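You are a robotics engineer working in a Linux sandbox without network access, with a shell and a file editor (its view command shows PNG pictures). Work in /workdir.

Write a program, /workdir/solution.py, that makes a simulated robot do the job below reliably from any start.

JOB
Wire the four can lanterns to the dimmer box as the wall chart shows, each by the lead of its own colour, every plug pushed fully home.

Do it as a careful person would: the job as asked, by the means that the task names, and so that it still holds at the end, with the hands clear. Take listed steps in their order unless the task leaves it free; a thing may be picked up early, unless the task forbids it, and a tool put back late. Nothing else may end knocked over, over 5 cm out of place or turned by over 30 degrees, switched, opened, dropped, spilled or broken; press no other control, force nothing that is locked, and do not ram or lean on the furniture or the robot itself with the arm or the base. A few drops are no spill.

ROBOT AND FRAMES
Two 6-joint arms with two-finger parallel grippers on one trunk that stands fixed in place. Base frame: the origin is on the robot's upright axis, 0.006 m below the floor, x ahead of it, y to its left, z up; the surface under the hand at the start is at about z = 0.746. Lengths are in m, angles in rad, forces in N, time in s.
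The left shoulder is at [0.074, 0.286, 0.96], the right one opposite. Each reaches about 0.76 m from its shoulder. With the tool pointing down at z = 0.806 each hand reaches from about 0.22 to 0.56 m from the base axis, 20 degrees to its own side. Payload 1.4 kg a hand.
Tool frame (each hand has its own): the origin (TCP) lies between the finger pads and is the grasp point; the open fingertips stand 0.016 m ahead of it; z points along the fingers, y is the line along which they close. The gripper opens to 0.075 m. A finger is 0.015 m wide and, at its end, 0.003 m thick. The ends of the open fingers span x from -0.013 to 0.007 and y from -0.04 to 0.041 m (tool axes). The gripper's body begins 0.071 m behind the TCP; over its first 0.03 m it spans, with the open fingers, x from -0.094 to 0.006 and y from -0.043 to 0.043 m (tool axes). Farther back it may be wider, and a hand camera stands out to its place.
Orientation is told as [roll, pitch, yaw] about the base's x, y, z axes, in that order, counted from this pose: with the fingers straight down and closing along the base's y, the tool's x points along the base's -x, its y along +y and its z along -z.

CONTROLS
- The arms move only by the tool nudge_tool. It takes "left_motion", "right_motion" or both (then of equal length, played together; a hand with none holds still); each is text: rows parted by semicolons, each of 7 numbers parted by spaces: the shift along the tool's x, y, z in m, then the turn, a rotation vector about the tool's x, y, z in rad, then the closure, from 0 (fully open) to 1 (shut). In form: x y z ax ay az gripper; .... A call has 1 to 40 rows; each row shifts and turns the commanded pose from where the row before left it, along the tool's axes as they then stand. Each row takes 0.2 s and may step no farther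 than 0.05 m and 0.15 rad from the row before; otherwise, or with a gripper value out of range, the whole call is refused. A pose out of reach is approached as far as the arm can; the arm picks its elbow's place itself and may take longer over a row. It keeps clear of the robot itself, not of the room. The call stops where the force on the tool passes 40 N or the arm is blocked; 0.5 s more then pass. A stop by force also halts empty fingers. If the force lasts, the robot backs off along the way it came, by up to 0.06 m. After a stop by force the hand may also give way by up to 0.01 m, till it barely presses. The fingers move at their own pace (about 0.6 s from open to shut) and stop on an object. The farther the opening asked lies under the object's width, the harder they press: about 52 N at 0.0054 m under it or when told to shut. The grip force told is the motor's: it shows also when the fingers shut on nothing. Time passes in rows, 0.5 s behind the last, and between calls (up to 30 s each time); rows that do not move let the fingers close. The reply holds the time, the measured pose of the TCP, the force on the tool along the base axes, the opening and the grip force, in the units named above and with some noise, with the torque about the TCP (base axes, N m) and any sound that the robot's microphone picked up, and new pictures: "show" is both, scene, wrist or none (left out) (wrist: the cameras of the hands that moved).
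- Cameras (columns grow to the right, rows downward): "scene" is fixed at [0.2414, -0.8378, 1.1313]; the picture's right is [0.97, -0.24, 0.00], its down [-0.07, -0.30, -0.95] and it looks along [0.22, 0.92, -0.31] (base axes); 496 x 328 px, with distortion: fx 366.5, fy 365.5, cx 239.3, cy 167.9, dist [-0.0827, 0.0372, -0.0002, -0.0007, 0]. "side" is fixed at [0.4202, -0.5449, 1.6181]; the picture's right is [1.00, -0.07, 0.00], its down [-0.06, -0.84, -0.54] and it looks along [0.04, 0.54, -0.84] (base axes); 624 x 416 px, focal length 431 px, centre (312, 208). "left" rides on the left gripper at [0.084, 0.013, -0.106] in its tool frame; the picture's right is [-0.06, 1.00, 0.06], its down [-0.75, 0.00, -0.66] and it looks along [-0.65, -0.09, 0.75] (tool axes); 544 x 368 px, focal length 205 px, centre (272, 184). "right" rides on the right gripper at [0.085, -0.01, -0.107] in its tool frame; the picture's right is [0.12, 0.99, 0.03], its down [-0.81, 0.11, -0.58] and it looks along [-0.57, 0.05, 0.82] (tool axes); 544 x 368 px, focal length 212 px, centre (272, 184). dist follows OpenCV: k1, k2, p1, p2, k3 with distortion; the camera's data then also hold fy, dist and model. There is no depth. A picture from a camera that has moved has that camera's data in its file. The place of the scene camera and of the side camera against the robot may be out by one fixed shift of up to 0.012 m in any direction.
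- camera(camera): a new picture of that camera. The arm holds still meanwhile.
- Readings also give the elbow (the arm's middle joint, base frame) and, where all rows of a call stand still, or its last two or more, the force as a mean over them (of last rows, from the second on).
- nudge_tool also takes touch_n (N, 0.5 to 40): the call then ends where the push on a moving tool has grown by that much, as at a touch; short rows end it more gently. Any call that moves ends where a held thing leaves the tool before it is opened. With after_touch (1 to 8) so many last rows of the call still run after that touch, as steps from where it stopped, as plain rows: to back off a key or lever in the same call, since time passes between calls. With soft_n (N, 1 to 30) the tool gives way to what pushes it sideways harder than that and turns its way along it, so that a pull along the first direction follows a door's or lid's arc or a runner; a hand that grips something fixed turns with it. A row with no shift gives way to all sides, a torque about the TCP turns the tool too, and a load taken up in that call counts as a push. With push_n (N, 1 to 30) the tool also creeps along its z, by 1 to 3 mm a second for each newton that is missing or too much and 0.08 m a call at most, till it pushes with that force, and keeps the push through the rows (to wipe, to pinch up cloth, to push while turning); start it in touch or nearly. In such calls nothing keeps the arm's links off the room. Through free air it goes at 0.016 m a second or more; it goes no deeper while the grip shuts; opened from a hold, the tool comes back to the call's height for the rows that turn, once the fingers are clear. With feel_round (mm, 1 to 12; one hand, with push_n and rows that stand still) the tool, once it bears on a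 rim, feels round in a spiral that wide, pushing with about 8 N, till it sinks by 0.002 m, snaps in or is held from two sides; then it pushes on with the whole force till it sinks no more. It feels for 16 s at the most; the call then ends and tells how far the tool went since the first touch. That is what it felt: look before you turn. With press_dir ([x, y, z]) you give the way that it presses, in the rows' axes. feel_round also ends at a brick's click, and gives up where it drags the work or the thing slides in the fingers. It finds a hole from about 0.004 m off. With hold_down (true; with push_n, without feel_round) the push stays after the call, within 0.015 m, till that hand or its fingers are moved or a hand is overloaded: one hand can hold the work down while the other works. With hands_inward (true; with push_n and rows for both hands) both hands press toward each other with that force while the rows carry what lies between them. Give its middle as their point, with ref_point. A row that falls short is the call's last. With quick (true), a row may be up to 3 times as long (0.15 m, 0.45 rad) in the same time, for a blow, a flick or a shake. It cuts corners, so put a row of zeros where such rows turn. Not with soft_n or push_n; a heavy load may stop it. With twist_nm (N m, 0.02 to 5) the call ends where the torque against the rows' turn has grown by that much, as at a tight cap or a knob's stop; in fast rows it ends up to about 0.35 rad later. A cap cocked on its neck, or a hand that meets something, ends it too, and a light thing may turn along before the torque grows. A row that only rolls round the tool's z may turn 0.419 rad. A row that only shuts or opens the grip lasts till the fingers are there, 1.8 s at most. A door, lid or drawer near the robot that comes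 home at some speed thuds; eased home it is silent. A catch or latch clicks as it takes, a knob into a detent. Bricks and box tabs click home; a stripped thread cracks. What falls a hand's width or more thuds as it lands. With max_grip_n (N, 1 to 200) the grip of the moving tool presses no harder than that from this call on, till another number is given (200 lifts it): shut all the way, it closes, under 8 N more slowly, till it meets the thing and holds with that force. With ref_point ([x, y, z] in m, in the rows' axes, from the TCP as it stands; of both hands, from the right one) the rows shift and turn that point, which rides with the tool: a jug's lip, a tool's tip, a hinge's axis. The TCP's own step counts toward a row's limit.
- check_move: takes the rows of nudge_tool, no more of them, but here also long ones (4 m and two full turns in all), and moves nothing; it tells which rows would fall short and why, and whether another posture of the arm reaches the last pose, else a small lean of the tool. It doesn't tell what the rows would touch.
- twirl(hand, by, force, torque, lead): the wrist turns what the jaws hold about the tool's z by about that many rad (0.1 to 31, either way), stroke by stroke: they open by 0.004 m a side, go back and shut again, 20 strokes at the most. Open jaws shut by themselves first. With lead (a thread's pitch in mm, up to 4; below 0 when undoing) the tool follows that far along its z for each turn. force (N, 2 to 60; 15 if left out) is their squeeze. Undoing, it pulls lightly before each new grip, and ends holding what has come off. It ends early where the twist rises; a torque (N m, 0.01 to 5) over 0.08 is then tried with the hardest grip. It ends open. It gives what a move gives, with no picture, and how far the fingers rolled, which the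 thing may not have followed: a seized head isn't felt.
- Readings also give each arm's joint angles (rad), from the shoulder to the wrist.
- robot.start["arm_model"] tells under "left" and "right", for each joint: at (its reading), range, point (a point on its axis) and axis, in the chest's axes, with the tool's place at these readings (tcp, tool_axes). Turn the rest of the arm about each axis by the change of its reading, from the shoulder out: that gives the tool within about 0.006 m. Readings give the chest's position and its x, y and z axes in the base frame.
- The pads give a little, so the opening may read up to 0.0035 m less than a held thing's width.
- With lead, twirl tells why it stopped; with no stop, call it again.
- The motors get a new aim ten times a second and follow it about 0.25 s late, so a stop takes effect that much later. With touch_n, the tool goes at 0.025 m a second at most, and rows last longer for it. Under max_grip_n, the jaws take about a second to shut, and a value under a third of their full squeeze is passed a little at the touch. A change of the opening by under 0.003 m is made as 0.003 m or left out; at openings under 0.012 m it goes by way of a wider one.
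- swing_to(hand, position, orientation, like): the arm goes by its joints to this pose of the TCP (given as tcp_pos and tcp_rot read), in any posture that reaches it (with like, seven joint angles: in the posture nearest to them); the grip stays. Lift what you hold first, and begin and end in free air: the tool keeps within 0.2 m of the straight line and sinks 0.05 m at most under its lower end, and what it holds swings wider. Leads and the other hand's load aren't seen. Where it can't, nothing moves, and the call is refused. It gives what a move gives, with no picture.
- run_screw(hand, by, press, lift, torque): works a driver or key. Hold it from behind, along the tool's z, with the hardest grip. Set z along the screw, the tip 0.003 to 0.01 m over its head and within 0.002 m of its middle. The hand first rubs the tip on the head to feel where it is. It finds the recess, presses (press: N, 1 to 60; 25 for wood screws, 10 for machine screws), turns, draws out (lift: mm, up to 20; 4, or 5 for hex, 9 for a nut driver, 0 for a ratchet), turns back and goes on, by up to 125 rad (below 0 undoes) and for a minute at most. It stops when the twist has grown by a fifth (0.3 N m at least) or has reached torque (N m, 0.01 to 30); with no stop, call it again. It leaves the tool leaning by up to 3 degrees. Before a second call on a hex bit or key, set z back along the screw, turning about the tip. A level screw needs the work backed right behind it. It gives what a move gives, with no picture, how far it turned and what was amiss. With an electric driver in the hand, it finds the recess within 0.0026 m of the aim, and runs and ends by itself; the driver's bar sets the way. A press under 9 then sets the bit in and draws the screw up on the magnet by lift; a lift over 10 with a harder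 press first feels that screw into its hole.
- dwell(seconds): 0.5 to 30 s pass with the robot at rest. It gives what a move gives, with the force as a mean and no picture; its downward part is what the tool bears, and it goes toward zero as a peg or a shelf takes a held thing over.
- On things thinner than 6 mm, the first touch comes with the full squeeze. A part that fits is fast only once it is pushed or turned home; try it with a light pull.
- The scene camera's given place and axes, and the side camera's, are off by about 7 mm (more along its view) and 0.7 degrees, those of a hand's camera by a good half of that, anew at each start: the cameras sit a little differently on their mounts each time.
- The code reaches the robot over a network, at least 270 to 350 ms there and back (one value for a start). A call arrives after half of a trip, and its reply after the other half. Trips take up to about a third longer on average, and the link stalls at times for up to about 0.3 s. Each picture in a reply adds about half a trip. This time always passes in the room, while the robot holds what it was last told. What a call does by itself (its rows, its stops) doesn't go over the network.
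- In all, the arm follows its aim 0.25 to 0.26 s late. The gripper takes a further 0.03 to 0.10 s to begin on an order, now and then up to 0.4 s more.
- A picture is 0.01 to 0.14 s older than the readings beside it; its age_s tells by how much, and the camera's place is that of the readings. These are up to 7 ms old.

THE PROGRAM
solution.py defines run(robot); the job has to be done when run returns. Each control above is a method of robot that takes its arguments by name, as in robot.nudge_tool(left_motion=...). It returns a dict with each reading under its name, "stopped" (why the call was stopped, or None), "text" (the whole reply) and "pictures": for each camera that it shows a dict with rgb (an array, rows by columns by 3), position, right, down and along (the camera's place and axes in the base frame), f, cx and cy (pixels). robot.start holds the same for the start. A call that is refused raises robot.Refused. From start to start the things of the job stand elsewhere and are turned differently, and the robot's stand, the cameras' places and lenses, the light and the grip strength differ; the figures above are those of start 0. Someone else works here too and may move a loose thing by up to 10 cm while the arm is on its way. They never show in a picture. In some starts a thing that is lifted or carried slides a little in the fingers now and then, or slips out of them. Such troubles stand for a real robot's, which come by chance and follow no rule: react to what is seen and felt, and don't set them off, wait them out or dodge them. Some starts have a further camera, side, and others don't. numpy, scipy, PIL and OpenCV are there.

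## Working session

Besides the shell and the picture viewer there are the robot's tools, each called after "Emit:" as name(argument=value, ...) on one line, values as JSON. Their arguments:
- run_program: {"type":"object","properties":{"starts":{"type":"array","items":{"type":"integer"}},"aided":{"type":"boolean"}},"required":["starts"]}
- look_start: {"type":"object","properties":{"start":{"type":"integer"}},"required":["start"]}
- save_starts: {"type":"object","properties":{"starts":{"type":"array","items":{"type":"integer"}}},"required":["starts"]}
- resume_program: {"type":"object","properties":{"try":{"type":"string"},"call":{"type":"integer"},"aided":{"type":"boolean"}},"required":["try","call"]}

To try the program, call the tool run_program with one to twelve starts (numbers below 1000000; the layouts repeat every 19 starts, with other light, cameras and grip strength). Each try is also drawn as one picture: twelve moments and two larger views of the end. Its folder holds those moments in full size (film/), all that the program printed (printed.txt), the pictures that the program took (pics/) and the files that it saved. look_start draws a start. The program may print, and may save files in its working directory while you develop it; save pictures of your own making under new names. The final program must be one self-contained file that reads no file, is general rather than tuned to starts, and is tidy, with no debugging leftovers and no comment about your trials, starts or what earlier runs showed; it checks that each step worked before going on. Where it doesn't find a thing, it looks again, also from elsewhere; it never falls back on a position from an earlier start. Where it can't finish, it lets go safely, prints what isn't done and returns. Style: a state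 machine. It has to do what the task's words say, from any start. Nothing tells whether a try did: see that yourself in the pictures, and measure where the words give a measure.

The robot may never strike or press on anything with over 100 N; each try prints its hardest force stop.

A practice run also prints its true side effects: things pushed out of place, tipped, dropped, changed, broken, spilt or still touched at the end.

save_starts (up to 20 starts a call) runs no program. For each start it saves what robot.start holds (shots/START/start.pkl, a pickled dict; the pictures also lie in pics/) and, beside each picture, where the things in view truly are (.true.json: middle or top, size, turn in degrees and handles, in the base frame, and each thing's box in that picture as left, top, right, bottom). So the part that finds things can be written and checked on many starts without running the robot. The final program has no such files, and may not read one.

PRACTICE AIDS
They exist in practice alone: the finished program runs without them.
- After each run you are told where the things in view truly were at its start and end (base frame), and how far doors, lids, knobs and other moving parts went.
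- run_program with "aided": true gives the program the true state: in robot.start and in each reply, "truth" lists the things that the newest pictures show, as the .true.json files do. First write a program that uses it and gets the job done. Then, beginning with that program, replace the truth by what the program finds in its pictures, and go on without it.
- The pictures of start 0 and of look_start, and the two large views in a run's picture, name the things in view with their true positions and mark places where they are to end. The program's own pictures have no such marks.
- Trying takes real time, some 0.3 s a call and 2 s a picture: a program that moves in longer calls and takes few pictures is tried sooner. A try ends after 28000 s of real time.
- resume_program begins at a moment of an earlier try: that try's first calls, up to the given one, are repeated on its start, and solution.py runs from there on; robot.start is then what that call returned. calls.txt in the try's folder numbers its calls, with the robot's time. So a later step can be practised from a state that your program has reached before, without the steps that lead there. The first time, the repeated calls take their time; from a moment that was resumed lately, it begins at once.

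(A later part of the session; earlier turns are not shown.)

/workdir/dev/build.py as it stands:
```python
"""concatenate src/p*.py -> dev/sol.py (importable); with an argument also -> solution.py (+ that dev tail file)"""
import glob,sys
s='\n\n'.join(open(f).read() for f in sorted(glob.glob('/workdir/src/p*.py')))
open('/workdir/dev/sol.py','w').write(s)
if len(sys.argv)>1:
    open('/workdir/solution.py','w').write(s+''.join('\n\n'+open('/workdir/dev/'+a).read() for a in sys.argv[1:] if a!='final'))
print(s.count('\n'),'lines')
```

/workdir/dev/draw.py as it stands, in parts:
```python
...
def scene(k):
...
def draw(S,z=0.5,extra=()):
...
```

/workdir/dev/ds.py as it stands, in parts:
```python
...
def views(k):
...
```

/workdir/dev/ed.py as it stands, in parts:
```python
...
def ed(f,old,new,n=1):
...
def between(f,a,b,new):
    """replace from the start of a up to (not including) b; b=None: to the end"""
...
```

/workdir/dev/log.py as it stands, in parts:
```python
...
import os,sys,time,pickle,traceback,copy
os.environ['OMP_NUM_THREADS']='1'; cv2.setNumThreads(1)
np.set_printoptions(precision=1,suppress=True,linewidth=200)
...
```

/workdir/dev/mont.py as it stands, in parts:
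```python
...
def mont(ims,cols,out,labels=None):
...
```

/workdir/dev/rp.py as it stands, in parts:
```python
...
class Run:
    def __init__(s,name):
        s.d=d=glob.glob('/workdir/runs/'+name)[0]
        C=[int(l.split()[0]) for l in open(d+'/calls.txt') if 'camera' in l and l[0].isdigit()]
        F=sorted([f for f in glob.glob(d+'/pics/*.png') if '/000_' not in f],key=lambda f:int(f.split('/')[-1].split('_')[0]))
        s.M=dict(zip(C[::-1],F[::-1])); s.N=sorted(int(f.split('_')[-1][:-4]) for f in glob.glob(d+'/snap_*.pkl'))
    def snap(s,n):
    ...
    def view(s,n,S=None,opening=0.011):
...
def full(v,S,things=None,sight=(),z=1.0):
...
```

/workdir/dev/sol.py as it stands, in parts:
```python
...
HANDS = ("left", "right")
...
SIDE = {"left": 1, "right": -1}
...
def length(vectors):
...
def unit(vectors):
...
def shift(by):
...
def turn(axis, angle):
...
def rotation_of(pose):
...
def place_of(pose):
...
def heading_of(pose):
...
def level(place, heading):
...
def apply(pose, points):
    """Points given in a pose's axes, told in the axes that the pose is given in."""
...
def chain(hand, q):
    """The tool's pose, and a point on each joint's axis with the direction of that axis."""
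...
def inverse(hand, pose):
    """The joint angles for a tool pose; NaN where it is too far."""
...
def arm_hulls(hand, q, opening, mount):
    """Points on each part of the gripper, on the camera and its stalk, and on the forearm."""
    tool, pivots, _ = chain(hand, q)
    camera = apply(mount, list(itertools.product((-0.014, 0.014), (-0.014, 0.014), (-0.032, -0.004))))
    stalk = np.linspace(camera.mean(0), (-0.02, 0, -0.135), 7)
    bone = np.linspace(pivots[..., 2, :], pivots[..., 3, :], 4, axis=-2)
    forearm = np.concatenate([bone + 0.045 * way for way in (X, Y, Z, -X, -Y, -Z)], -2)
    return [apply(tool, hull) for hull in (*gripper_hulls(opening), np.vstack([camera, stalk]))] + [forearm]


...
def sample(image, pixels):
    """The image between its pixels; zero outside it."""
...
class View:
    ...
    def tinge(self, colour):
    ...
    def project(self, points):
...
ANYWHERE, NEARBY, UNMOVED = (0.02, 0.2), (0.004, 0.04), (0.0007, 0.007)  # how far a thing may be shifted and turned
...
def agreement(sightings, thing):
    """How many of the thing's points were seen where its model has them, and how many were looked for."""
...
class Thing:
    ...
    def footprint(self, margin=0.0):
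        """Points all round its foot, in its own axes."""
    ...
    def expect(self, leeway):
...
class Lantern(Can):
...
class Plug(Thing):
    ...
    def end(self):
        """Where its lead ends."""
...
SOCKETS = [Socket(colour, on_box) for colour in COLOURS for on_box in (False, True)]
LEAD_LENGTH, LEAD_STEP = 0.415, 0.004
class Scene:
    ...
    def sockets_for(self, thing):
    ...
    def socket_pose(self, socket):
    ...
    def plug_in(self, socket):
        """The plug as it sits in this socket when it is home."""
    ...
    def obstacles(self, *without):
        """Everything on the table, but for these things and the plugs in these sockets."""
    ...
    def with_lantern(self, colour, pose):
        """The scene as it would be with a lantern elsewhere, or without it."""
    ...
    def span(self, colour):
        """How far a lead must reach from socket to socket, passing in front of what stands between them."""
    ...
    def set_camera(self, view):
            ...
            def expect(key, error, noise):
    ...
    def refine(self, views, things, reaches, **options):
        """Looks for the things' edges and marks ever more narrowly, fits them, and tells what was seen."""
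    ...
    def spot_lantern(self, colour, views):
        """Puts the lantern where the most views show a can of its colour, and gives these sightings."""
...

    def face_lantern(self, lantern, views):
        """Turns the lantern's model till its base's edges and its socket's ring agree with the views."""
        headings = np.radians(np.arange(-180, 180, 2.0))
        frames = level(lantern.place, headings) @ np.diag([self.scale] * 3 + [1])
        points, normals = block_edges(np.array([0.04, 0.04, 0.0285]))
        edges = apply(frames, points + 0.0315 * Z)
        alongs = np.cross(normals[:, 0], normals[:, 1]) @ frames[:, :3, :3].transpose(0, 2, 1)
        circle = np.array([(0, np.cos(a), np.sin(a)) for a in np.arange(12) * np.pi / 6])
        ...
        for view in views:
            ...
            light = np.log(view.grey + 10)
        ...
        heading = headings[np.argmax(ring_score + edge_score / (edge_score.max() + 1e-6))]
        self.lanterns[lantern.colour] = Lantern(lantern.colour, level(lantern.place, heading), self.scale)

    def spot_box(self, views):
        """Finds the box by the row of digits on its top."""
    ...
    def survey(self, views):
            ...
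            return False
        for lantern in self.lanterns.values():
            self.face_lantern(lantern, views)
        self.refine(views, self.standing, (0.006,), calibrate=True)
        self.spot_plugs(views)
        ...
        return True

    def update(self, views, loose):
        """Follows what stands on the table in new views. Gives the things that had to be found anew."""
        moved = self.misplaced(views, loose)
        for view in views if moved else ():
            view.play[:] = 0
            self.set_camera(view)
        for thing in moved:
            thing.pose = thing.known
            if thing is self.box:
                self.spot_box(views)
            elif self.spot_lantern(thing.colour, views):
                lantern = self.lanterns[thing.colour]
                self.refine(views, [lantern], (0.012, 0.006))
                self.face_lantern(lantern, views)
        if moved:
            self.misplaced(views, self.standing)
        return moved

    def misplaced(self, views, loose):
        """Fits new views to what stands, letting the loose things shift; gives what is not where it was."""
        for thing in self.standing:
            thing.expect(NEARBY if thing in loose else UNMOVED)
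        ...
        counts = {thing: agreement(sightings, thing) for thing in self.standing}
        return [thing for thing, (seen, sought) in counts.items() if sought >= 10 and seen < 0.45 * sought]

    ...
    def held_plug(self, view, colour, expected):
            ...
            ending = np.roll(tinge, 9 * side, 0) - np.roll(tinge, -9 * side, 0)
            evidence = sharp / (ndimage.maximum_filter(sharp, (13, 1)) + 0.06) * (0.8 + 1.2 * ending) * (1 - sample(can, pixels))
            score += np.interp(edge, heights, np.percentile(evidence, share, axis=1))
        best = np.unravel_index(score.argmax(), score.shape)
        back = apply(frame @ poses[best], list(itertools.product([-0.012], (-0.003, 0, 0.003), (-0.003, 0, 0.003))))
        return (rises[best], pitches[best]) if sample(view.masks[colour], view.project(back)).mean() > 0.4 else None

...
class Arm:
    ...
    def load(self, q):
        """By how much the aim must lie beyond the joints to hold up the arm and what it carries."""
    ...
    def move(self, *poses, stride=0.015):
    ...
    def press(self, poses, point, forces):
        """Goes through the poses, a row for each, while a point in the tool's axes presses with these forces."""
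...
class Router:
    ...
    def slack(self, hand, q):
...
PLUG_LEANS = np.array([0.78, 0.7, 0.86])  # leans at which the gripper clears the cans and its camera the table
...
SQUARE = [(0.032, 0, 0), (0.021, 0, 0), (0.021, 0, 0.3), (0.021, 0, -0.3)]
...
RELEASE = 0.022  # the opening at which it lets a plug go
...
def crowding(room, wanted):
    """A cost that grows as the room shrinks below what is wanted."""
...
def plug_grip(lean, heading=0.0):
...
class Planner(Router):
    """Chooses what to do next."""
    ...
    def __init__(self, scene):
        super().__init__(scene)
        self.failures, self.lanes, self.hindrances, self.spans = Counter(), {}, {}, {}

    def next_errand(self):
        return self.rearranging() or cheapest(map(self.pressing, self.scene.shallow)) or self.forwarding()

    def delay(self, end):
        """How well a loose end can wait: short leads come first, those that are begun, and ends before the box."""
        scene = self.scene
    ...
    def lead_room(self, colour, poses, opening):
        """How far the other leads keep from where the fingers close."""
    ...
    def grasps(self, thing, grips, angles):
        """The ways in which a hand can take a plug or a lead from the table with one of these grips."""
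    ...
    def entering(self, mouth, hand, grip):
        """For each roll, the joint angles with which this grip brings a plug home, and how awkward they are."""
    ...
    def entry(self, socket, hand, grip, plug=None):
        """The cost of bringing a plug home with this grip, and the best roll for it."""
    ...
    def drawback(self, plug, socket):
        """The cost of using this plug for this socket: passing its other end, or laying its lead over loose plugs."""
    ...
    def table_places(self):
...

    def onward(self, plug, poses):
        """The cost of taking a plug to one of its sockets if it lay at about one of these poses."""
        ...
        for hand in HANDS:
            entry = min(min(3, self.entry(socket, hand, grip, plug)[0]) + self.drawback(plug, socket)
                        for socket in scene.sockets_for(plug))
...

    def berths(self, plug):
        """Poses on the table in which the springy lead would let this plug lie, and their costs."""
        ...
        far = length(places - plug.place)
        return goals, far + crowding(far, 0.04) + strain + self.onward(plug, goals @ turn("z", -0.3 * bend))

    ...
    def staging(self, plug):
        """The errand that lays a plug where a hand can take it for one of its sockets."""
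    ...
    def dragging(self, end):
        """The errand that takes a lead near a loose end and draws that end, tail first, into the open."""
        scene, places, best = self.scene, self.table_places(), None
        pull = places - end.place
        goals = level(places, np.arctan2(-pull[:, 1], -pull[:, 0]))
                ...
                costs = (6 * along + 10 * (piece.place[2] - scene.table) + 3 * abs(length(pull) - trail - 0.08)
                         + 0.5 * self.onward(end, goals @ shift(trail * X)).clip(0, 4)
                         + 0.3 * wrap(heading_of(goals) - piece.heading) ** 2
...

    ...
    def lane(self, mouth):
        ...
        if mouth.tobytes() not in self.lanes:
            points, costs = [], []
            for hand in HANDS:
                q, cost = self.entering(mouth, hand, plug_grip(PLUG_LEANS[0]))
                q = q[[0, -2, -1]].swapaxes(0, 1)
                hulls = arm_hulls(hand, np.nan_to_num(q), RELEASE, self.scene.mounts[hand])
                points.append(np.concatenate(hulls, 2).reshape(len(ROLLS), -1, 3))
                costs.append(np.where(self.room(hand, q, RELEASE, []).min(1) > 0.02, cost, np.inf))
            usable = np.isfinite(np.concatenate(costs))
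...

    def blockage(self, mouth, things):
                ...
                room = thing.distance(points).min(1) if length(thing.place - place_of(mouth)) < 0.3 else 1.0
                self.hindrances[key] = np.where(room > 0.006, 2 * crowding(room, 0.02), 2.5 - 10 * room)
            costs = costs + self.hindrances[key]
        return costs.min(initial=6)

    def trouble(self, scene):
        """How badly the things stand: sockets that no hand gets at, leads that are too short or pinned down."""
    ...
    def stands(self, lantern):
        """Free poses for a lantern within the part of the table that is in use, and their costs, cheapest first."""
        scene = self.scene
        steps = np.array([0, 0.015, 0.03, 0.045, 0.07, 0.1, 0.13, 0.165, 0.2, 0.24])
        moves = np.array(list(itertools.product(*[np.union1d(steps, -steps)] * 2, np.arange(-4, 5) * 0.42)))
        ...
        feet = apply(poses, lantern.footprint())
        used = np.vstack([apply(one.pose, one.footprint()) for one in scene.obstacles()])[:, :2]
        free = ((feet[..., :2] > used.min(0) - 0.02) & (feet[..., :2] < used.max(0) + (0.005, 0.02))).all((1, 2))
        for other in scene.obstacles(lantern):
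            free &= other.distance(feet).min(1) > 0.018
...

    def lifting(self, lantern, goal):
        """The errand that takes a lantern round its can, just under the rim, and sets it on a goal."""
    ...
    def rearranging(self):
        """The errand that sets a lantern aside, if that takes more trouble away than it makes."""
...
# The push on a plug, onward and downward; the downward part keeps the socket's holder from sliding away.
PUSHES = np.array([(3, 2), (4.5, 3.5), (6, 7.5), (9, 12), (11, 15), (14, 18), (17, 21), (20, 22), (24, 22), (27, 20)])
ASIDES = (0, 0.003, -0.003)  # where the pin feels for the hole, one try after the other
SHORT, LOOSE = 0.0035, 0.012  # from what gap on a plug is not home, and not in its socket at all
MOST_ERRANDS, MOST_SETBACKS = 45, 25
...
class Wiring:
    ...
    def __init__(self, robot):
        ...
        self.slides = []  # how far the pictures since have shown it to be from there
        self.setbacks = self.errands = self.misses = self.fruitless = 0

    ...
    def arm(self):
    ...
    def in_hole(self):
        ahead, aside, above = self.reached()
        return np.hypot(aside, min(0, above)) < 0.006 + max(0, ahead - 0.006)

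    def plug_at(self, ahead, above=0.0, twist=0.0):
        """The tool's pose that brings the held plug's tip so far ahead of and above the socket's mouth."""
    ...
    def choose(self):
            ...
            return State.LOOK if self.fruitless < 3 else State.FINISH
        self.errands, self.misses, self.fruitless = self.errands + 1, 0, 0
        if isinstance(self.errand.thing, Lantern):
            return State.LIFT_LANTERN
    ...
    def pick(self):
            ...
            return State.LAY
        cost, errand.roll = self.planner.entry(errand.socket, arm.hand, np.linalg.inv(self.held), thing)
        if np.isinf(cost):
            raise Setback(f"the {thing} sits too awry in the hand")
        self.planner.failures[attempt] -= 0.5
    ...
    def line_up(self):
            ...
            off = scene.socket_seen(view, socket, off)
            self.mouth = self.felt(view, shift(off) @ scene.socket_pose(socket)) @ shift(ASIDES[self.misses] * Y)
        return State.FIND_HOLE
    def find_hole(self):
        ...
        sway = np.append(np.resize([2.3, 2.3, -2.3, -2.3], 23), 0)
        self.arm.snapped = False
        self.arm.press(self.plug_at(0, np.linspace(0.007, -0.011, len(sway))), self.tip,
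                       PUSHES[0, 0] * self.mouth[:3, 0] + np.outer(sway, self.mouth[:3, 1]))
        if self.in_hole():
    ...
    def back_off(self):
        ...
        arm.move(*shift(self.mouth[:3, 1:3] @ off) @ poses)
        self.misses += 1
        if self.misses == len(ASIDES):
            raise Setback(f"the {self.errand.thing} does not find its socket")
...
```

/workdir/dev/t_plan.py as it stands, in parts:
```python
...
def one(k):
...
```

```bash
cd /workdir/dev; python3 - <<'E'
from ed import *
ed('p4','''            evidence = sharp / (ndimage.maximum_filter(sharp, (13, 1)) + 0.06) * (0.8 + 1.2 * ending) * (1 - sample(can, pixels))
''','''            evidence = sharp / (ndimage.maximum_filter(sharp, (13, 1)) + 0.06) * (0.8 + 1.2 * ending)
            evidence[sample(can, pixels) > 0] = 1.3
''')
ed('p4',"if sample(view.masks[colour], view.project(back)).mean() > 0.4 else None","if sample(view.tinge(colour), view.project(back)).mean() > 0.15 else None")
ed('p7',"ASIDES = (0, 0.003, -0.003)  # where the pin feels for the hole, one try after the other\n","ASIDE = 0.003  # how much farther to one side the pin feels for a hole that it has missed\n")
ed('p7',"shift(ASIDES[self.misses] * Y)","shift(self.aside * Y)")
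ed('p7',"""        self.misses += 1
        if self.misses == len(ASIDES):""","""        self.misses, self.aside = self.misses + 1, -ASIDE * np.sign(self.aside or off[0])
        if self.misses == 3:""")
ed('p7',"self.setbacks = self.errands = self.misses = self.fruitless = 0","self.setbacks = self.errands = self.fruitless = self.misses = self.aside = 0")
ed('p7',"        self.errands, self.misses, self.fruitless = self.errands + 1, 0, 0\n","        self.errands += 1\n        self.fruitless = self.misses = self.aside = 0\n")
ed('p7',"return np.hypot(aside, min(0, above)) < 0.006 + max(0, ahead - 0.006)","return above < 0.012 and np.hypot(aside, min(0, above)) < 0.006 + max(0, ahead - 0.006)")
ed('p7',"        self.arm.snapped = False\n        self.arm.press(","        self.arm.snapped = False\n        self.arm.move(self.plug_at(0.002, 0.007))\n        self.arm.press(")
ed('p7',"(17, 21), (20, 22), (24, 22), (27, 20)]","(17, 21), (20, 21), (23, 19), (26, 16)]")
E
cd ..; python3 dev/build.py; cd dev; cat maps.py; cat > /tmp/a.py <<'E'
import sys; sys.path.insert(0,'/workdir/dev')
from rp import *
from draw import draw
I=[];L=[]
for r,ns in (('035_start197',(58,432)),('035_start3',(300,391)),('035_start192',(419,464))):
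    for n in ns: I.append(draw(Run(r).snap(n)['scene'])[20:320]); L.append(n)
mont(I,3,'../view/a.png',L)
E
python3 /tmp/a.py
```

```text
2009 lines
"""maps.py run n1 n2 ... : lead maps of snapshots"""
from rp import *
from draw import draw
import sys
ims=[];L=[]
for a in sys.argv[1:]:
    if 'start' in a: R=Run(a); continue
    ims.append(draw(R.snap(int(a))['scene'])[40:]); L.append(R.d.split('start')[-1]+':'+a)
mont(ims,3,'/workdir/view/a.png',L)
```

View /workdir/view/a.png

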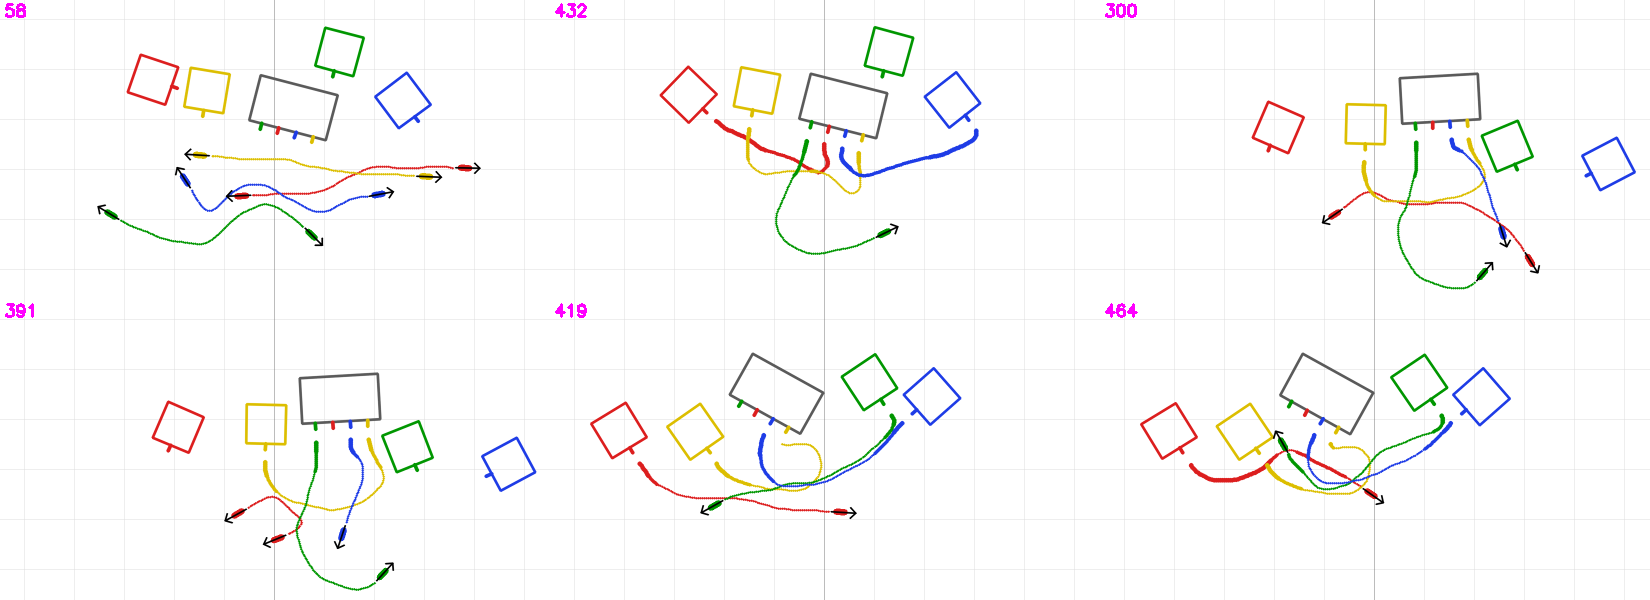

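```bash
cd /workdir/dev; cat > /tmp/a.py <<'E'
import os; os.environ['OMP_NUM_THREADS']='1'
import sys; sys.path.insert(0,'/workdir/dev')
from rp import *
import time
for n in (84,432):
    S=Run('035_start197').snap(n)['scene']; P=Planner(S); t=time.time(); print(P.rearranging(),time.time()-t)
    g=S.lanterns['green']; print('trouble',P.trouble(S),'rest',P.trouble(S.with_lantern('green',None)),g.place*1000,np.degrees(g.heading),S.scale,{c:round(len(l)*LEAD_STEP,3) for c,l in S.leads.items()})
    st=P.stands(g); print(len(st)); t=time.time()
    R=sorted(((c+P.trouble(S.with_lantern('green',p)),c,p) for c,p in st[::2]),key=lambda x:x[0]); print(time.time()-t)
    for tot,c,p in R[:8]:
        e=P.lifting(g,p); print(f'{tot:.2f} {c:.2f}',place_of(p)[:2]*1000,round(np.degrees(heading_of(p))),f"{S.with_lantern('green',p).span('green'):.3f}",e and round(e.cost,2))
E
python3 /tmp/a.py
```

```text
None 1.0424907207489014
trouble 2.6138662511720954 rest 0.0375 [ 636.3 -129.   736.6] -14.335093424395334 0.9659491543462495 {'red': 0.416, 'yellow': 0.416, 'green': 0.416, 'blue': 0.412}
133
0.12623023986816406
3.41 0.80 [ 636.3 -129. ] -14 0.238 0.0
3.48 0.86 [ 636.3 -144. ] -14 0.240 0.0
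3.50 0.92 [ 636.3 -159. ] -14 0.243 0.0
3.55 0.93 [ 636.3 -129. ] 10 0.244 0.02
3.57 0.88 [ 621.3 -144. ] -14 0.225 0.0
3.58 0.93 [ 621.3 -159. ] -14 0.229 0.0
3.64 1.01 [ 621.3 -144. ] 10 0.239 0.03
3.65 0.99 [ 636.3 -114. ] 10 0.240 0.0
None 0.5717682838439941
trouble 2.5937911527976194 rest 0.0 [ 636.2 -128.2  736.8] -14.732430381518471 0.9659491543462495 {'red': 0.304, 'yellow': 0.392, 'green': 0.412, 'blue': 0.336}
82
0.0564723014831543
3.39 0.80 [ 636.2 -128.2] -15 0.206 0.0
3.45 0.86 [ 636.2 -143.2] -15 0.236 0.0
3.49 0.92 [ 636.2 -158.2] -15 0.239 0.0
3.53 0.93 [ 636.2 -128.2] 9 0.240 0.02
3.55 0.88 [ 621.2 -143.2] -15 0.221 0.0
3.61 1.01 [ 621.2 -143.2] 9 0.234 0.03
3.64 0.93 [621.2 -98.2] -15 0.160 0.0
3.64 0.99 [ 636.2 -113.2] 9 0.236 0.0
```

```bash
cd /workdir/dev; cat > /tmp/a.py <<'E'
import sys; sys.path.insert(0,'/workdir/dev')
from rp import *
R=Run('035_start3'); S=R.snap(300)['scene']; P=Planner(S)
for h,n,_,_,q,c,w,f in R.mv:
    if h=='right' and (301<n<307 or 321<n<329):
        t,p,_=chain(h,q+S.offsets[h]); print(n,np.round(q,2).tolist(),np.round(c-q,2).tolist(),place_of(t)*1000,p[2]*1000,p[3]*1000,p[4]*1000,f)
E
python3 /tmp/a.py; grep -E '^30[345] ' ../runs/035_start3/calls.txt | cut -c1-150; python3 -c "
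import cv2;a=cv2.imread('/workdir/shots/3/pics/000_scene.png');cv2.imwrite('/workdir/view/a.png',cv2.resize(a,None,fx=1.5,fy=1.5))"
```

```text
303 762.6 s camera
304 765.5 s nudge_tool
305 766.5 s swing_toTraceback (most recent call last):
  File "/tmp/a.py", line 4, in <module>
    for h,n,_,_,q,c,w,f in R.mv:
                           ^^^^
AttributeError: 'Run' object has no attribute 'mv'
```

View /workdir/view/a.png

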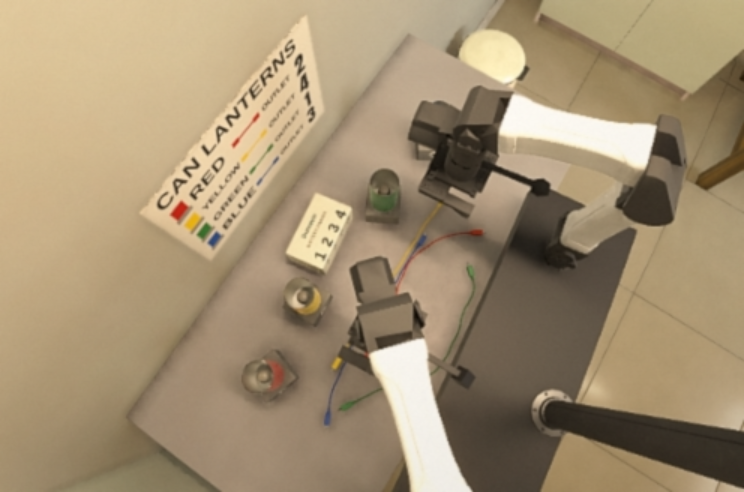

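```bash
cd /workdir/dev; python3 - <<'E'
from ed import *
ed('rp.py',"        s.M=dict(","        s.mv=pickle.load(open(d+'/moves.pkl','rb'))\n        s.M=dict(")
E
python3 /tmp/a.py
```

```text
302 [0.01, 0.41, 2.23, 0.87, 1.49, -0.64] [0.0, 0.01, 0.01, -0.01, 0.0, 0.01] [ 229.  -311.3  806.4] [ 185.9 -299.1 1201.8] [ 355.8 -297.9 1015.3] [ 327.1 -298.1  947.2] [ 0.9 -1.   1.6]
304 [0.03, 0.54, 2.23, 0.76, 1.5, -0.61] [0.01, 0.11, 0.01, -0.09, 0.01, 0.01] [ 226.6 -307.5  771.8] [ 218.  -295.1 1185. ] [ 359.7 -290.7  976.4] [ 329.  -291.7  909.1] [ 0.2 -0.6 -1.2]
306 [0.03, 0.54, 2.23, 0.76, 1.5, -0.61] [0.0, -0.0, -0.0, 0.0, 0.0, 0.0] [ 226.6 -307.5  771.7] [ 218.1 -295.1 1185. ] [ 359.7 -290.7  976.3] [ 329.  -291.7  909. ] [ 0.5  0.4 -0.2]
322 [0.02, 0.39, 2.24, 0.86, 1.49, -0.66] [0.0, 0.01, 0.01, -0.01, 0.01, 0.01] [ 227.1 -310.5  806.5] [ 182.4 -298.  1203.3] [ 351.9 -295.2 1016.5] [ 323.6 -295.7  948.1] [0.  0.5 1.8]
324 [0.03, 0.61, 2.23, 0.72, 1.5, -0.6] [0.0, 0.04, -0.0, -0.05, 0.01, 0.0] [ 221.6 -308.   757.1] [ 232.4 -295.4 1175.5] [ 360.2 -292.   958.1] [ 327.8 -292.9  891.6] [-0.5 -1.3  8.8]
325 [0.03, 0.61, 2.23, 0.71, 1.5, -0.59] [0.0, 0.04, 0.0, -0.04, 0.0, 0.0] [ 222.8 -308.6  755.4] [ 233.3 -295.5 1174.9] [ 360.4 -292.2  957.1] [ 328.3 -293.   890.4] [0.8 0.6 7.4]
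326 [0.03, 0.43, 2.21, 0.91, 1.5, -0.6] [0.01, -0.02, -0.01, 0.02, 0.0, 0.0] [ 224.3 -308.8  809.6] [ 192.  -296.7 1199.1] [ 361.  -292.5 1011.9] [ 329.2 -293.3  945. ] [ 0.6  0.  -2.7]
327 [0.05, 0.39, 2.25, 0.8, 1.6, -0.84] [0.01, -0.02, 0.0, -0.01, 0.01, -0.01] [ 245.6 -327.1  798.3] [ 182.8 -293.8 1203.1] [ 350.3 -285.4 1014.7] [ 326.1 -286.6  944.8] [ 3.4 -0.3 -0.8]
328 [0.09, 0.34, 2.31, 0.65, 1.71, -1.15] [0.01, -0.02, 0.01, -0.01, 0.01, -0.01] [ 278.7 -342.8  793.3] [ 170.5 -289.6 1207.8] [ 336.2 -274.1 1018.2] [ 321.9 -275.4  945.6] [ 3.3  0.3 -2.4]
```

```bash
cd /workdir/dev; cat > /tmp/a.py <<'E'
import sys; sys.path.insert(0,'/workdir/dev')
from rp import *
from mont import load
C=[]
for k in range(40):
    s=load(k)
    for cam in ('scene','side'):
        p=s['pictures'].get(cam)
        if not p: continue
        for h in HANDS:
            q=np.delete(s[h+'_joint angles'],2); t,piv,ax=chain(h,q)
            R=np.array([p['right'],p['down'],p['along']]); e=np.array(p['position'])
            K=np.array([[p['f'],0,p['cx']],[0,p.get('fy',p['f']),p['cy']],[0,0,1]])
            pr=lambda P:cv2.projectPoints(np.array(P,float).reshape(-1,3),cv2.Rodrigues(R)[0],-R@e,K,np.array(p.get('dist',np.zeros(5)),float))[0][:,0]-.5
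            c=pr(piv[4])[0]; d=length(piv[4]-e); w=int(0.17*p['f']/d); lo=np.round(c-w).astype(int)
            if (lo<0).any() or (lo+2*w>p['rgb'].shape[1::-1]).any(): continue
            z=380/(2*w); im=cv2.resize(p['rgb'][lo[1]:lo[1]+2*w,lo[0]:lo[0]+2*w],(380,380),interpolation=cv2.INTER_CUBIC); im=(255*(im/255)**.6).astype(np.uint8)
            up=ax[4]*SIDE[h]; fw=unit(piv[4]-piv[3])
            for a in (0,.05,.1):
                for u,v in ((0,0),(.03,.03),(.03,-.03),(-.03,.03),(-.03,-.03))[:1 if a<.1 else 5]:
                    cv2.circle(im,tuple(((pr(piv[4]+a*up+u*fw+v*ax[3])[0]-lo+.5)*z).astype(int).tolist()),3,(255,0,255) if u==0 else (0,255,255),-1)
            C.append((d/p['f']*(1+1.5*abs(unit(piv[4]-e)@up)),im,f'{k}{h[0]}'))
C.sort(key=lambda x:x[0]); C=C[:16:4]; mont([c[1] for c in C],4,'../view/a.png',[c[2] for c in C])
E
python3 /tmp/a.py && echo ok
```

```text
ok
```

View /workdir/view/a.png

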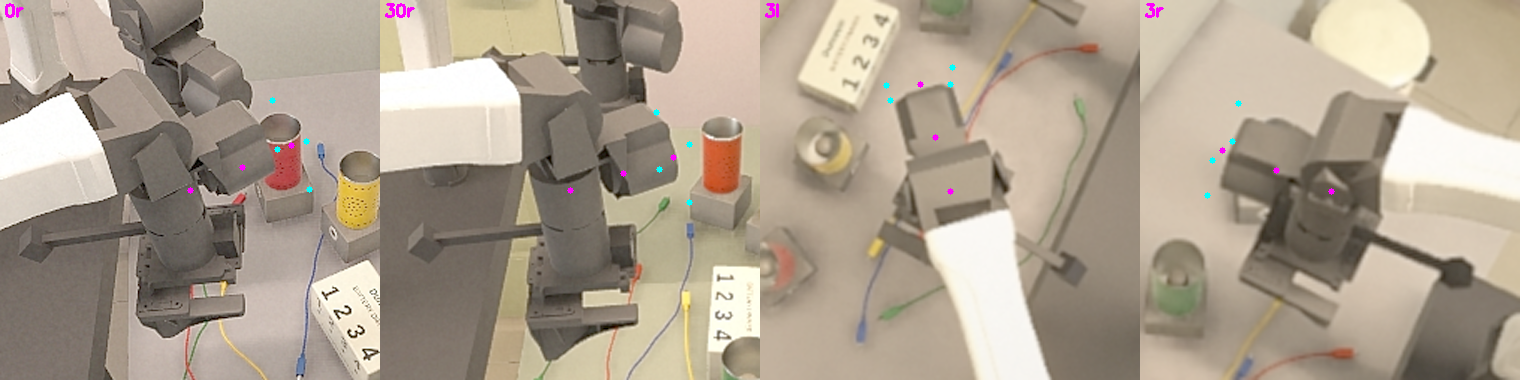

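```bash
cd /workdir/dev; python3 - <<'E'
from ed import *
ed('p1','''on the camera and its stalk, and on the forearm."""
    tool, pivots, _ = chain(hand, q)''','''on the camera and its stalk, on the wrist's motor and on the forearm."""
    tool, pivots, axes = chain(hand, q)
    frame = np.stack([SIDE[hand] * axes[..., 4, :], axes[..., 3, :], np.cross(axes[..., 3, :], axes[..., 4, :])], -2)
    wrist = pivots[..., 4:5, :] + list(itertools.product((0.05, 0.097), (-0.028, 0.028), (-0.028, 0.028))) @ frame''')
ed('p1',"+ [forearm]","+ [wrist, forearm]")
ed('p7','''        cost, errand.roll = self.planner.entry(errand.socket, arm.hand, np.linalg.inv(self.held), thing)
        if np.isinf(cost):
''','''        cost, roll = self.planner.entry(errand.socket, arm.hand, np.linalg.inv(self.held), thing)
        if np.isfinite(cost):
            errand.roll = roll
        elif length(rotation_of(self.held @ errand.grip)) > 0.15:
''')
ed('p6',"2.5 - 10 * room)","4.5 - 10 * room)")
ed('p6',"costs.min(initial=6)","costs.min(initial=8)")
ed('p6',"0.1, 0.13, 0.165, 0.2, 0.24])","0.1, 0.13, 0.16, 0.19, 0.22, 0.26, 0.3])")
ed('p6','''        used = np.vstack([apply(one.pose, one.footprint()) for one in scene.obstacles()])[:, :2]
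        free = ((feet[..., :2] > used.min(0) - 0.02) & (feet[..., :2] < used.max(0) + (0.005, 0.02))).all((1, 2))
''','''        free = ((feet > self.used[0] - (0, 0.02, 1)) & (feet < self.used[1] + (0.005, 0.02, 1))).all((1, 2))
''')
ed('p6','''Counter(), {}, {}, {}

    def next_errand(self):
''','''Counter(), {}, {}, {}
        self.used = None  # two corners of the part of the table that was in use at first

    def next_errand(self):
        feet = np.vstack([apply(one.pose, one.footprint()) for one in self.scene.obstacles()])
        self.used = self.used or (feet.min(0), feet.max(0))
''')
E
cd ..; python3 dev/build.py; cd dev; cat > /tmp/a.py <<'E'
import sys; sys.path.insert(0,'/workdir/dev')
from rp import *
R=Run('035_start3'); S=R.snap(365)['scene']; v=R.view(365,S)
for t in S.standing: t.expect(NEARBY if t is S.box else UNMOVED)
s=S.refine([v],S.standing,(.01,.004)); print([(t.colour,agreement(s,t)) for t in S.standing],v.play*1000)
mont([full(v,S,sight=s,z=1.5)],1,'../view/a.png')
E
python3 /tmp/a.py
```

```text
2015 linesTraceback (most recent call last):
  File "/tmp/a.py", line 3, in <module>
    R=Run('035_start3'); S=R.snap(365)['scene']; v=R.view(365,S)
                                                   ~~~~~~^^^^^^^
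  File "/workdir/dev/rp.py", line 19, in view
    f=s.M[n]; h=f.split('_')[-1][:-4]; J=json.load(open(f[:-4]+'.json')); J['rgb']=cv2.imread(f)[...,::-1]
      ~~~^^^
KeyError: 365
```

View /workdir/view/a.png

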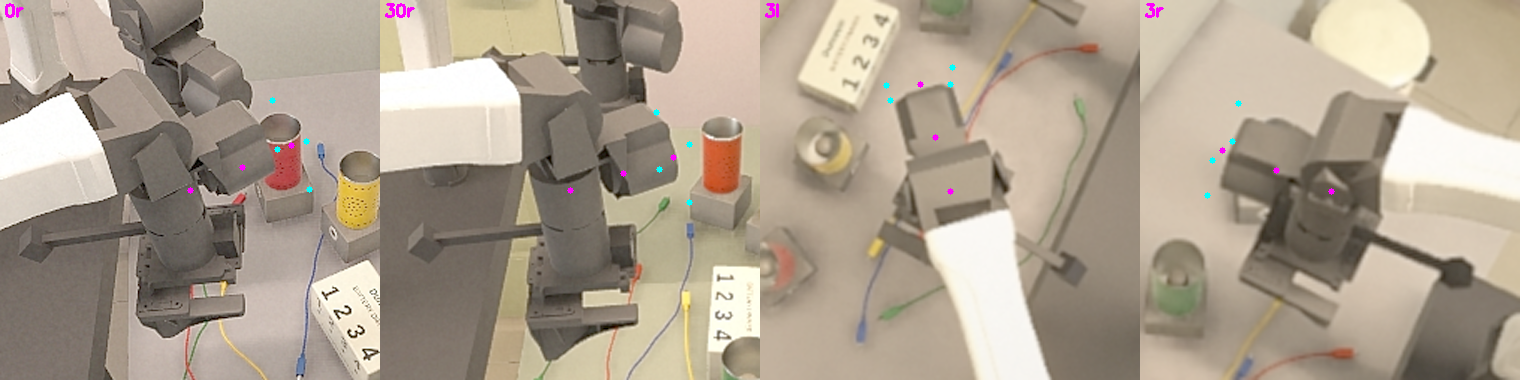

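```bash
cd /workdir/dev; sed -i '1a import os; os.path.exists("/workdir/view/a.png") and os.remove("/workdir/view/a.png")' rp.py; sed -i 's/365/366/g' /tmp/a.py; python3 /tmp/a.py
```

```text
[('red', (np.int64(2), 2)), ('yellow', (np.int64(27), np.int64(28))), ('green', (np.int64(7), np.int64(12))), ('blue', (np.int64(0), np.int64(0))), ('box', (np.int64(6), np.int64(6)))] [-1.6 -0.4 -1.5  0.5  1.7 -4. ]
```

View /workdir/view/a.png

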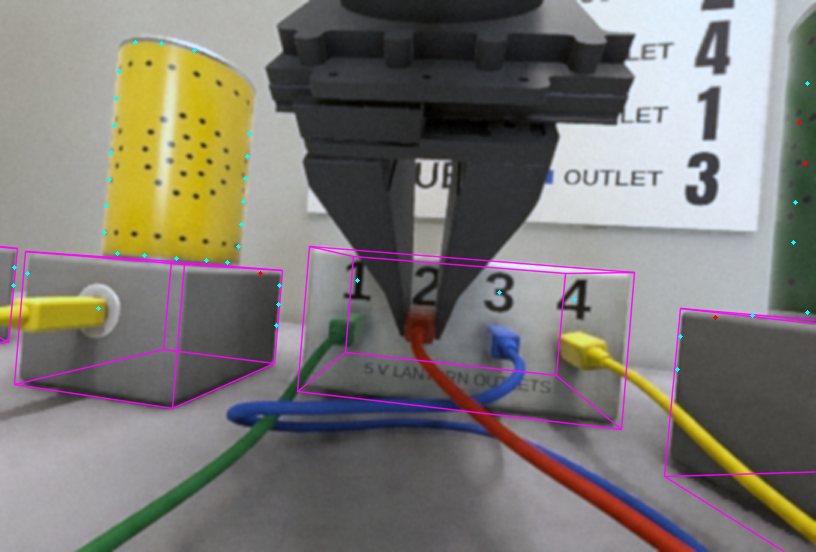

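```bash
cd /workdir/dev; python3 - <<'E'
from ed import *
between('p4','    def update(self, views, loose):','    def misplaced(','''    def update(self, views, loose):
        """Follows what stands on the table in new views, finding it anew if need be. Tells whether it has moved."""
        before = np.array([thing.pose for thing in self.standing])
        lost = self.misplaced(views, loose)
        for view in views if lost else ():
            view.play[:] = 0
            self.set_camera(view)
        for thing in lost:
            thing.pose = thing.known
            if thing is self.box:
                self.spot_box(views)
            elif self.spot_lantern(thing.colour, views):
                can = self.lanterns[thing.colour]
                self.refine(views, [can], (0.012, 0.006))
                thing.pose, self.lanterns[thing.colour] = self.faced(can, views).pose, thing
        if lost:
            self.misplaced(views, [*loose, *lost])
        moves = np.linalg.inv(before) @ [thing.pose for thing in self.standing]
        return length(place_of(moves)).max() > 0.02 or length(rotation_of(moves)).max() > 0.3

''')
ed('p4','''    def face_lantern(self, lantern, views):
        """Turns the lantern's model till its base's edges and its socket's ring agree with the views."""''','''    def faced(self, lantern, views):
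        """The lantern, turned so that its base's edges and its socket's ring agree with the views."""''')
ed('p4',"        self.lanterns[lantern.colour] = Lantern(lantern.colour, level(lantern.place, heading), self.scale)","        return Lantern(lantern.colour, level(lantern.place, heading), self.scale)")
ed('p4','''        for lantern in self.lanterns.values():
            self.face_lantern(lantern, views)
''','''        self.lanterns = {colour: self.faced(can, views) for colour, can in self.lanterns.items()}
''')
ed('p4',"if sought >= 10 and seen","if sought >= (10 if thing in loose else 16) and seen")
ed('p6',"min(min(3, self.entry(socket, hand, grip, plug)[0]) + self.drawback(plug, socket)","min(self.entry(socket, hand, grip, plug)[0] + self.drawback(plug, socket)")
between('p6','    def onward(self, plug, poses):','    def berths(','''    def prospects(self, end):
        """For each hand, the least cost of bringing a loose end home once it is in that hand."""
        return [min(min(self.entry(socket, hand, grip, end)[0] for grip in plug_grip(PLUG_LEANS))
                    + self.drawback(end, socket) for socket in self.scene.sockets_for(end)) for hand in HANDS]

    def onward(self, end, poses, prospects):
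        """The cost of taking a plug to one of its sockets if it lay at about one of these poses."""
        best = np.inf
        for hand, prospect in zip(HANDS, prospects):
            q = inverse(hand, poses @ plug_grip(PLUG_LEANS[0]))
            room = self.room(hand, q, 0.032, self.scene.obstacles(end))
            cost = prospect + crowding(room, 0.04) + 0.7 * crowding(self.slack(hand, q), 0.6)
            best = np.minimum(best, np.where(room > 0.006, cost, np.inf))
        return best + 1.5 * crowding(self.lead_room(end.colour, poses, 0.032), 0.025)

''')
ed('p6','''        return goals, far + crowding(far, 0.04) + strain + self.onward(plug, goals @ turn("z", -0.3 * bend))''','''        onward = self.onward(plug, goals @ turn("z", -0.3 * bend), self.prospects(plug))
        return goals, far + crowding(far, 0.04) + strain + onward''')
ed('p6','''        scene, places, best = self.scene, self.table_places(), None
        pull''','''        scene, places, prospects, best = self.scene, self.table_places(), self.prospects(end), None
        handy = isinstance(end, Plug) and any(one.cost < 0.9 for one in self.grasps(end, self.ANY_GRIPS, SQUARE))
        if np.isinf(prospects).all() or handy and self.staging(end):
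            return None
        pull''')
ed('p6',"self.onward(end, goals @ shift(trail * X)).clip(0, 4)","self.onward(end, goals @ shift(trail * X), prospects).clip(0, 4)")
E
cd ..; python3 dev/build.py log.py; cd dev; time timeout 570 python3 t_plan.py
```

```text
2023 lines
 0 gBr1.1 rLr0.9 (br1.3 19cm) rBr0.0 bLr0.8 gLr0.6 yLr1.1 <drag yl2.4> yBr0.0 <drag br5.5> <drag br1.6> <drag br0.7> bBr-1.0  t 2/6
 1 [r l 5cm -24] yBl1.0s yLl1.0t gBr1.0 rBl1.1s [y l 5cm 0] bBl1.3s gLr1.6s (br1.7 26cm) bLr0.5s (rl2.2 15cm) rLl0.6s  t 1/4
 2 [g r 0cm -24] bLl1.0 yLr1.5 rLl1.1 rBl0.4 gLl0.9 bBr1.2 yBl1.3  STUCK gB t 1/3
 3 gBl1.1 bBr1.2 yBr1.5s yLr0.3 rLr1.7 rBl0.4 bLr0.7s (gr3.6 27cm) gLr0.4  t 1/2
 4 [y r 5cm -24] yBr1.1 gBr1.1 bBr1.4s (gr1.6 22cm) gLr0.6 rLl1.8s <drag rl2.0> rBl-0.3 (br2.0 19cm) bLr0.6s (yl3.2 21cm) yLl0.9s  t 1/5
 5 [g r 5cm 48] [r l 2cm -96] yLr0.2 [y r 25cm 0] gBr1.1 rBr1.1 (rl1.5 25cm) rLl0.3 bBl1.7s gLr2.1 <drag yr2.7> yBl-0.3 (br2.4 28cm) bLr0.6s  t 6/16
 6 [g r 10cm -24] [r l 4cm 24] bBr1.1 yLr1.5t yBr1.2s bLr1.0s rLl1.5s rBl1.3 gBr0.8 (gr1.3 26cm) gLr0.3  t 4/6
 7 [r l 4cm -24] yLr1.3 bBr1.5 bLr1.6s <drag yr2.9> yBl-0.5 (rr1.9 12cm) rLl0.5 gBl1.1 (rr2.5 12cm) [g r 19cm 0] gLl2.1 <drag rr2.3> rBl-0.1  t 4/18
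 8 [r l 3cm 24] gBr0.9 bBr1.2 yBr1.3 gLr2.9s (yr3.0 11cm) rBr1.1 yLr1.2 (rl1.6 5cm) rLr0.6 <drag br2.7> <drag bl2.6> bLr0.5  t 2/7
 9 [y l 0cm 24] yLl0.7 gLr-0.2 gBr0.4 rBr1.1 rLr0.2 yBl0.3 bBr1.8s (br1.5 20cm) bLr0.4  t 1/2
10 [r l 4cm -24] bLr1.0 yLr1.0s yBl0.2 rBl0.9 (rl1.8 14cm) rLl0.6s gBl2.4 gLr1.3s <drag br2.6> <drag br1.5> bBr0.2  t 2/8
11 [y l 2cm 24] bBl1.3s yLl1.3s bLr0.4 gBl0.9 rLl1.0s rBl-0.2 gLl3.0 <drag yl3.6> <drag yl1.1> yBl-0.2  t 2/6
12 [g r 2cm 0] [y l 5cm 0] gBr1.2s yLr1.7 (gr1.8 11cm) gLr0.5 rBr2.4 rLl1.5s (bl3.4 23cm) bLr1.6 [g r 7cm -24] [y l 3cm -72] (yr3.1 6cm) yBr0.8s (bl2.7 15cm) bBr0.4  t 5/21
13 yLr0.9 yBl0.3 bLr1.1 bBr0.2 gLl1.0s gBr0.4 rLr1.1s rBl0.3  t 1/1
14 gBr0.8 gLl0.3 bBr1.0 rLr3.2s rBr1.6t yLr1.2s yBr0.4s bLr0.2s  t 3/4
15 [b r 0cm 24] yLl0.8 yBl0.9s bBl1.2 rBl1.2s rLr0.6 (gr2.0 6cm) gLl1.0s gBr1.3 (bl4.5 44cm) (bl2.5 15cm) bLr0.9  t 1/3
16 gBl1.0 gLl1.3 rBl1.5s (bl2.3 6cm) bBl1.4 rLl2.2s yLr1.5s (bl4.0 23cm) bLr2.5  STUCK yB t 1/5
17 [g r 7cm 48] gLr0.8 gBr0.2 yLr0.9 bBr1.0 rBr1.3 rLl1.5s yBr0.4 (br1.7 34cm) bLr0.8s  t 3/5
18 [r r 29cm 0] [b r 12cm 0] rBr1.2 bBr1.7t bLr0.4 rLl1.6 yBr1.1s gBr1.6s (gr1.8 16cm) gLr0.6 <drag yl2.3> yLr0.1  t 5/13
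real	1m14.261s
user	2m11.647s
sys	0m1.765s
```

```bash
cd /workdir/dev; python3 - <<'E'
from ed import *
ed('p6','''            points, costs = [], []
            for hand in HANDS:
                q, cost = self.entering(mouth''','''            points, costs, scene = [], [], self.scene
            plugs = [scene.plug_in(one) for one in SOCKETS if one.on_box and (scene.socket_pose(one) != mouth).any()]
            for hand in HANDS:
                q, cost = self.entering(mouth''')
ed('p6',"RELEASE, self.scene.mounts[hand])\n                points","RELEASE, scene.mounts[hand])\n                points")
ed('p6',"                costs.append(np.where(self.room(hand, q, RELEASE, []).min(1) > 0.02, cost, np.inf))","""                room = np.minimum(self.room(hand, q, RELEASE, []) - 0.02, self.room(hand, q, RELEASE, plugs) - 0.004)
                costs.append(np.where(room.min(1) > 0, cost, np.inf))""")
E
cd ..; python3 dev/build.py log.py; cd dev; time timeout 570 python3 t_plan.py 2 16 12 5 18 | cut -c1-200
```

```text
2025 lines
 2 [y l 4cm 0] [g r 0cm -24] bLl1.0 yBl1.9 rBl2.2 (br2.0 14cm) bBl-0.2 yLr0.4 rLl0.7 gLr0.7s <drag gr3.4> <drag gr3.8> gBl1.1s  t 3/10
16 [g r 3cm 0] bLr0.6s [g r 4cm 0] gLl1.0 gBr0.6 rBl1.5s yBr1.7t rLl2.2s yLr0.9s  STUCK bB t 1/4
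12 [y l 5cm 0] gBr1.1s (gr1.7 11cm) gLr0.4 [g r 31cm 0] (yr1.5 13cm) yBr0.8 rBr1.2 rLl1.5s (bl2.1 5cm) bBr0.9 (bl1.4 29cm) yLr0.5s bLr0.9s  t 7/24
 5 [r l 2cm -96] [g r 5cm 48] yLr0.2 [y r 25cm 0] gBr1.1 rBr1.1 (rl1.5 25cm) rLl0.3 bBl1.7s gLr2.1 <drag yr2.7> yBl-0.3 (br2.4 28cm) bLr0.6s  t 5/16
18 [r r 29cm 0] [b r 12cm 0] rBr1.2 bBr1.7t bLr0.4 rLl1.6 yBr1.1s gBr1.6s (gr1.8 16cm) gLr0.6 <drag yl2.3> yLr0.1  t 6/13
real	0m40.630s
user	1m5.086s
sys	0m0.776s
```

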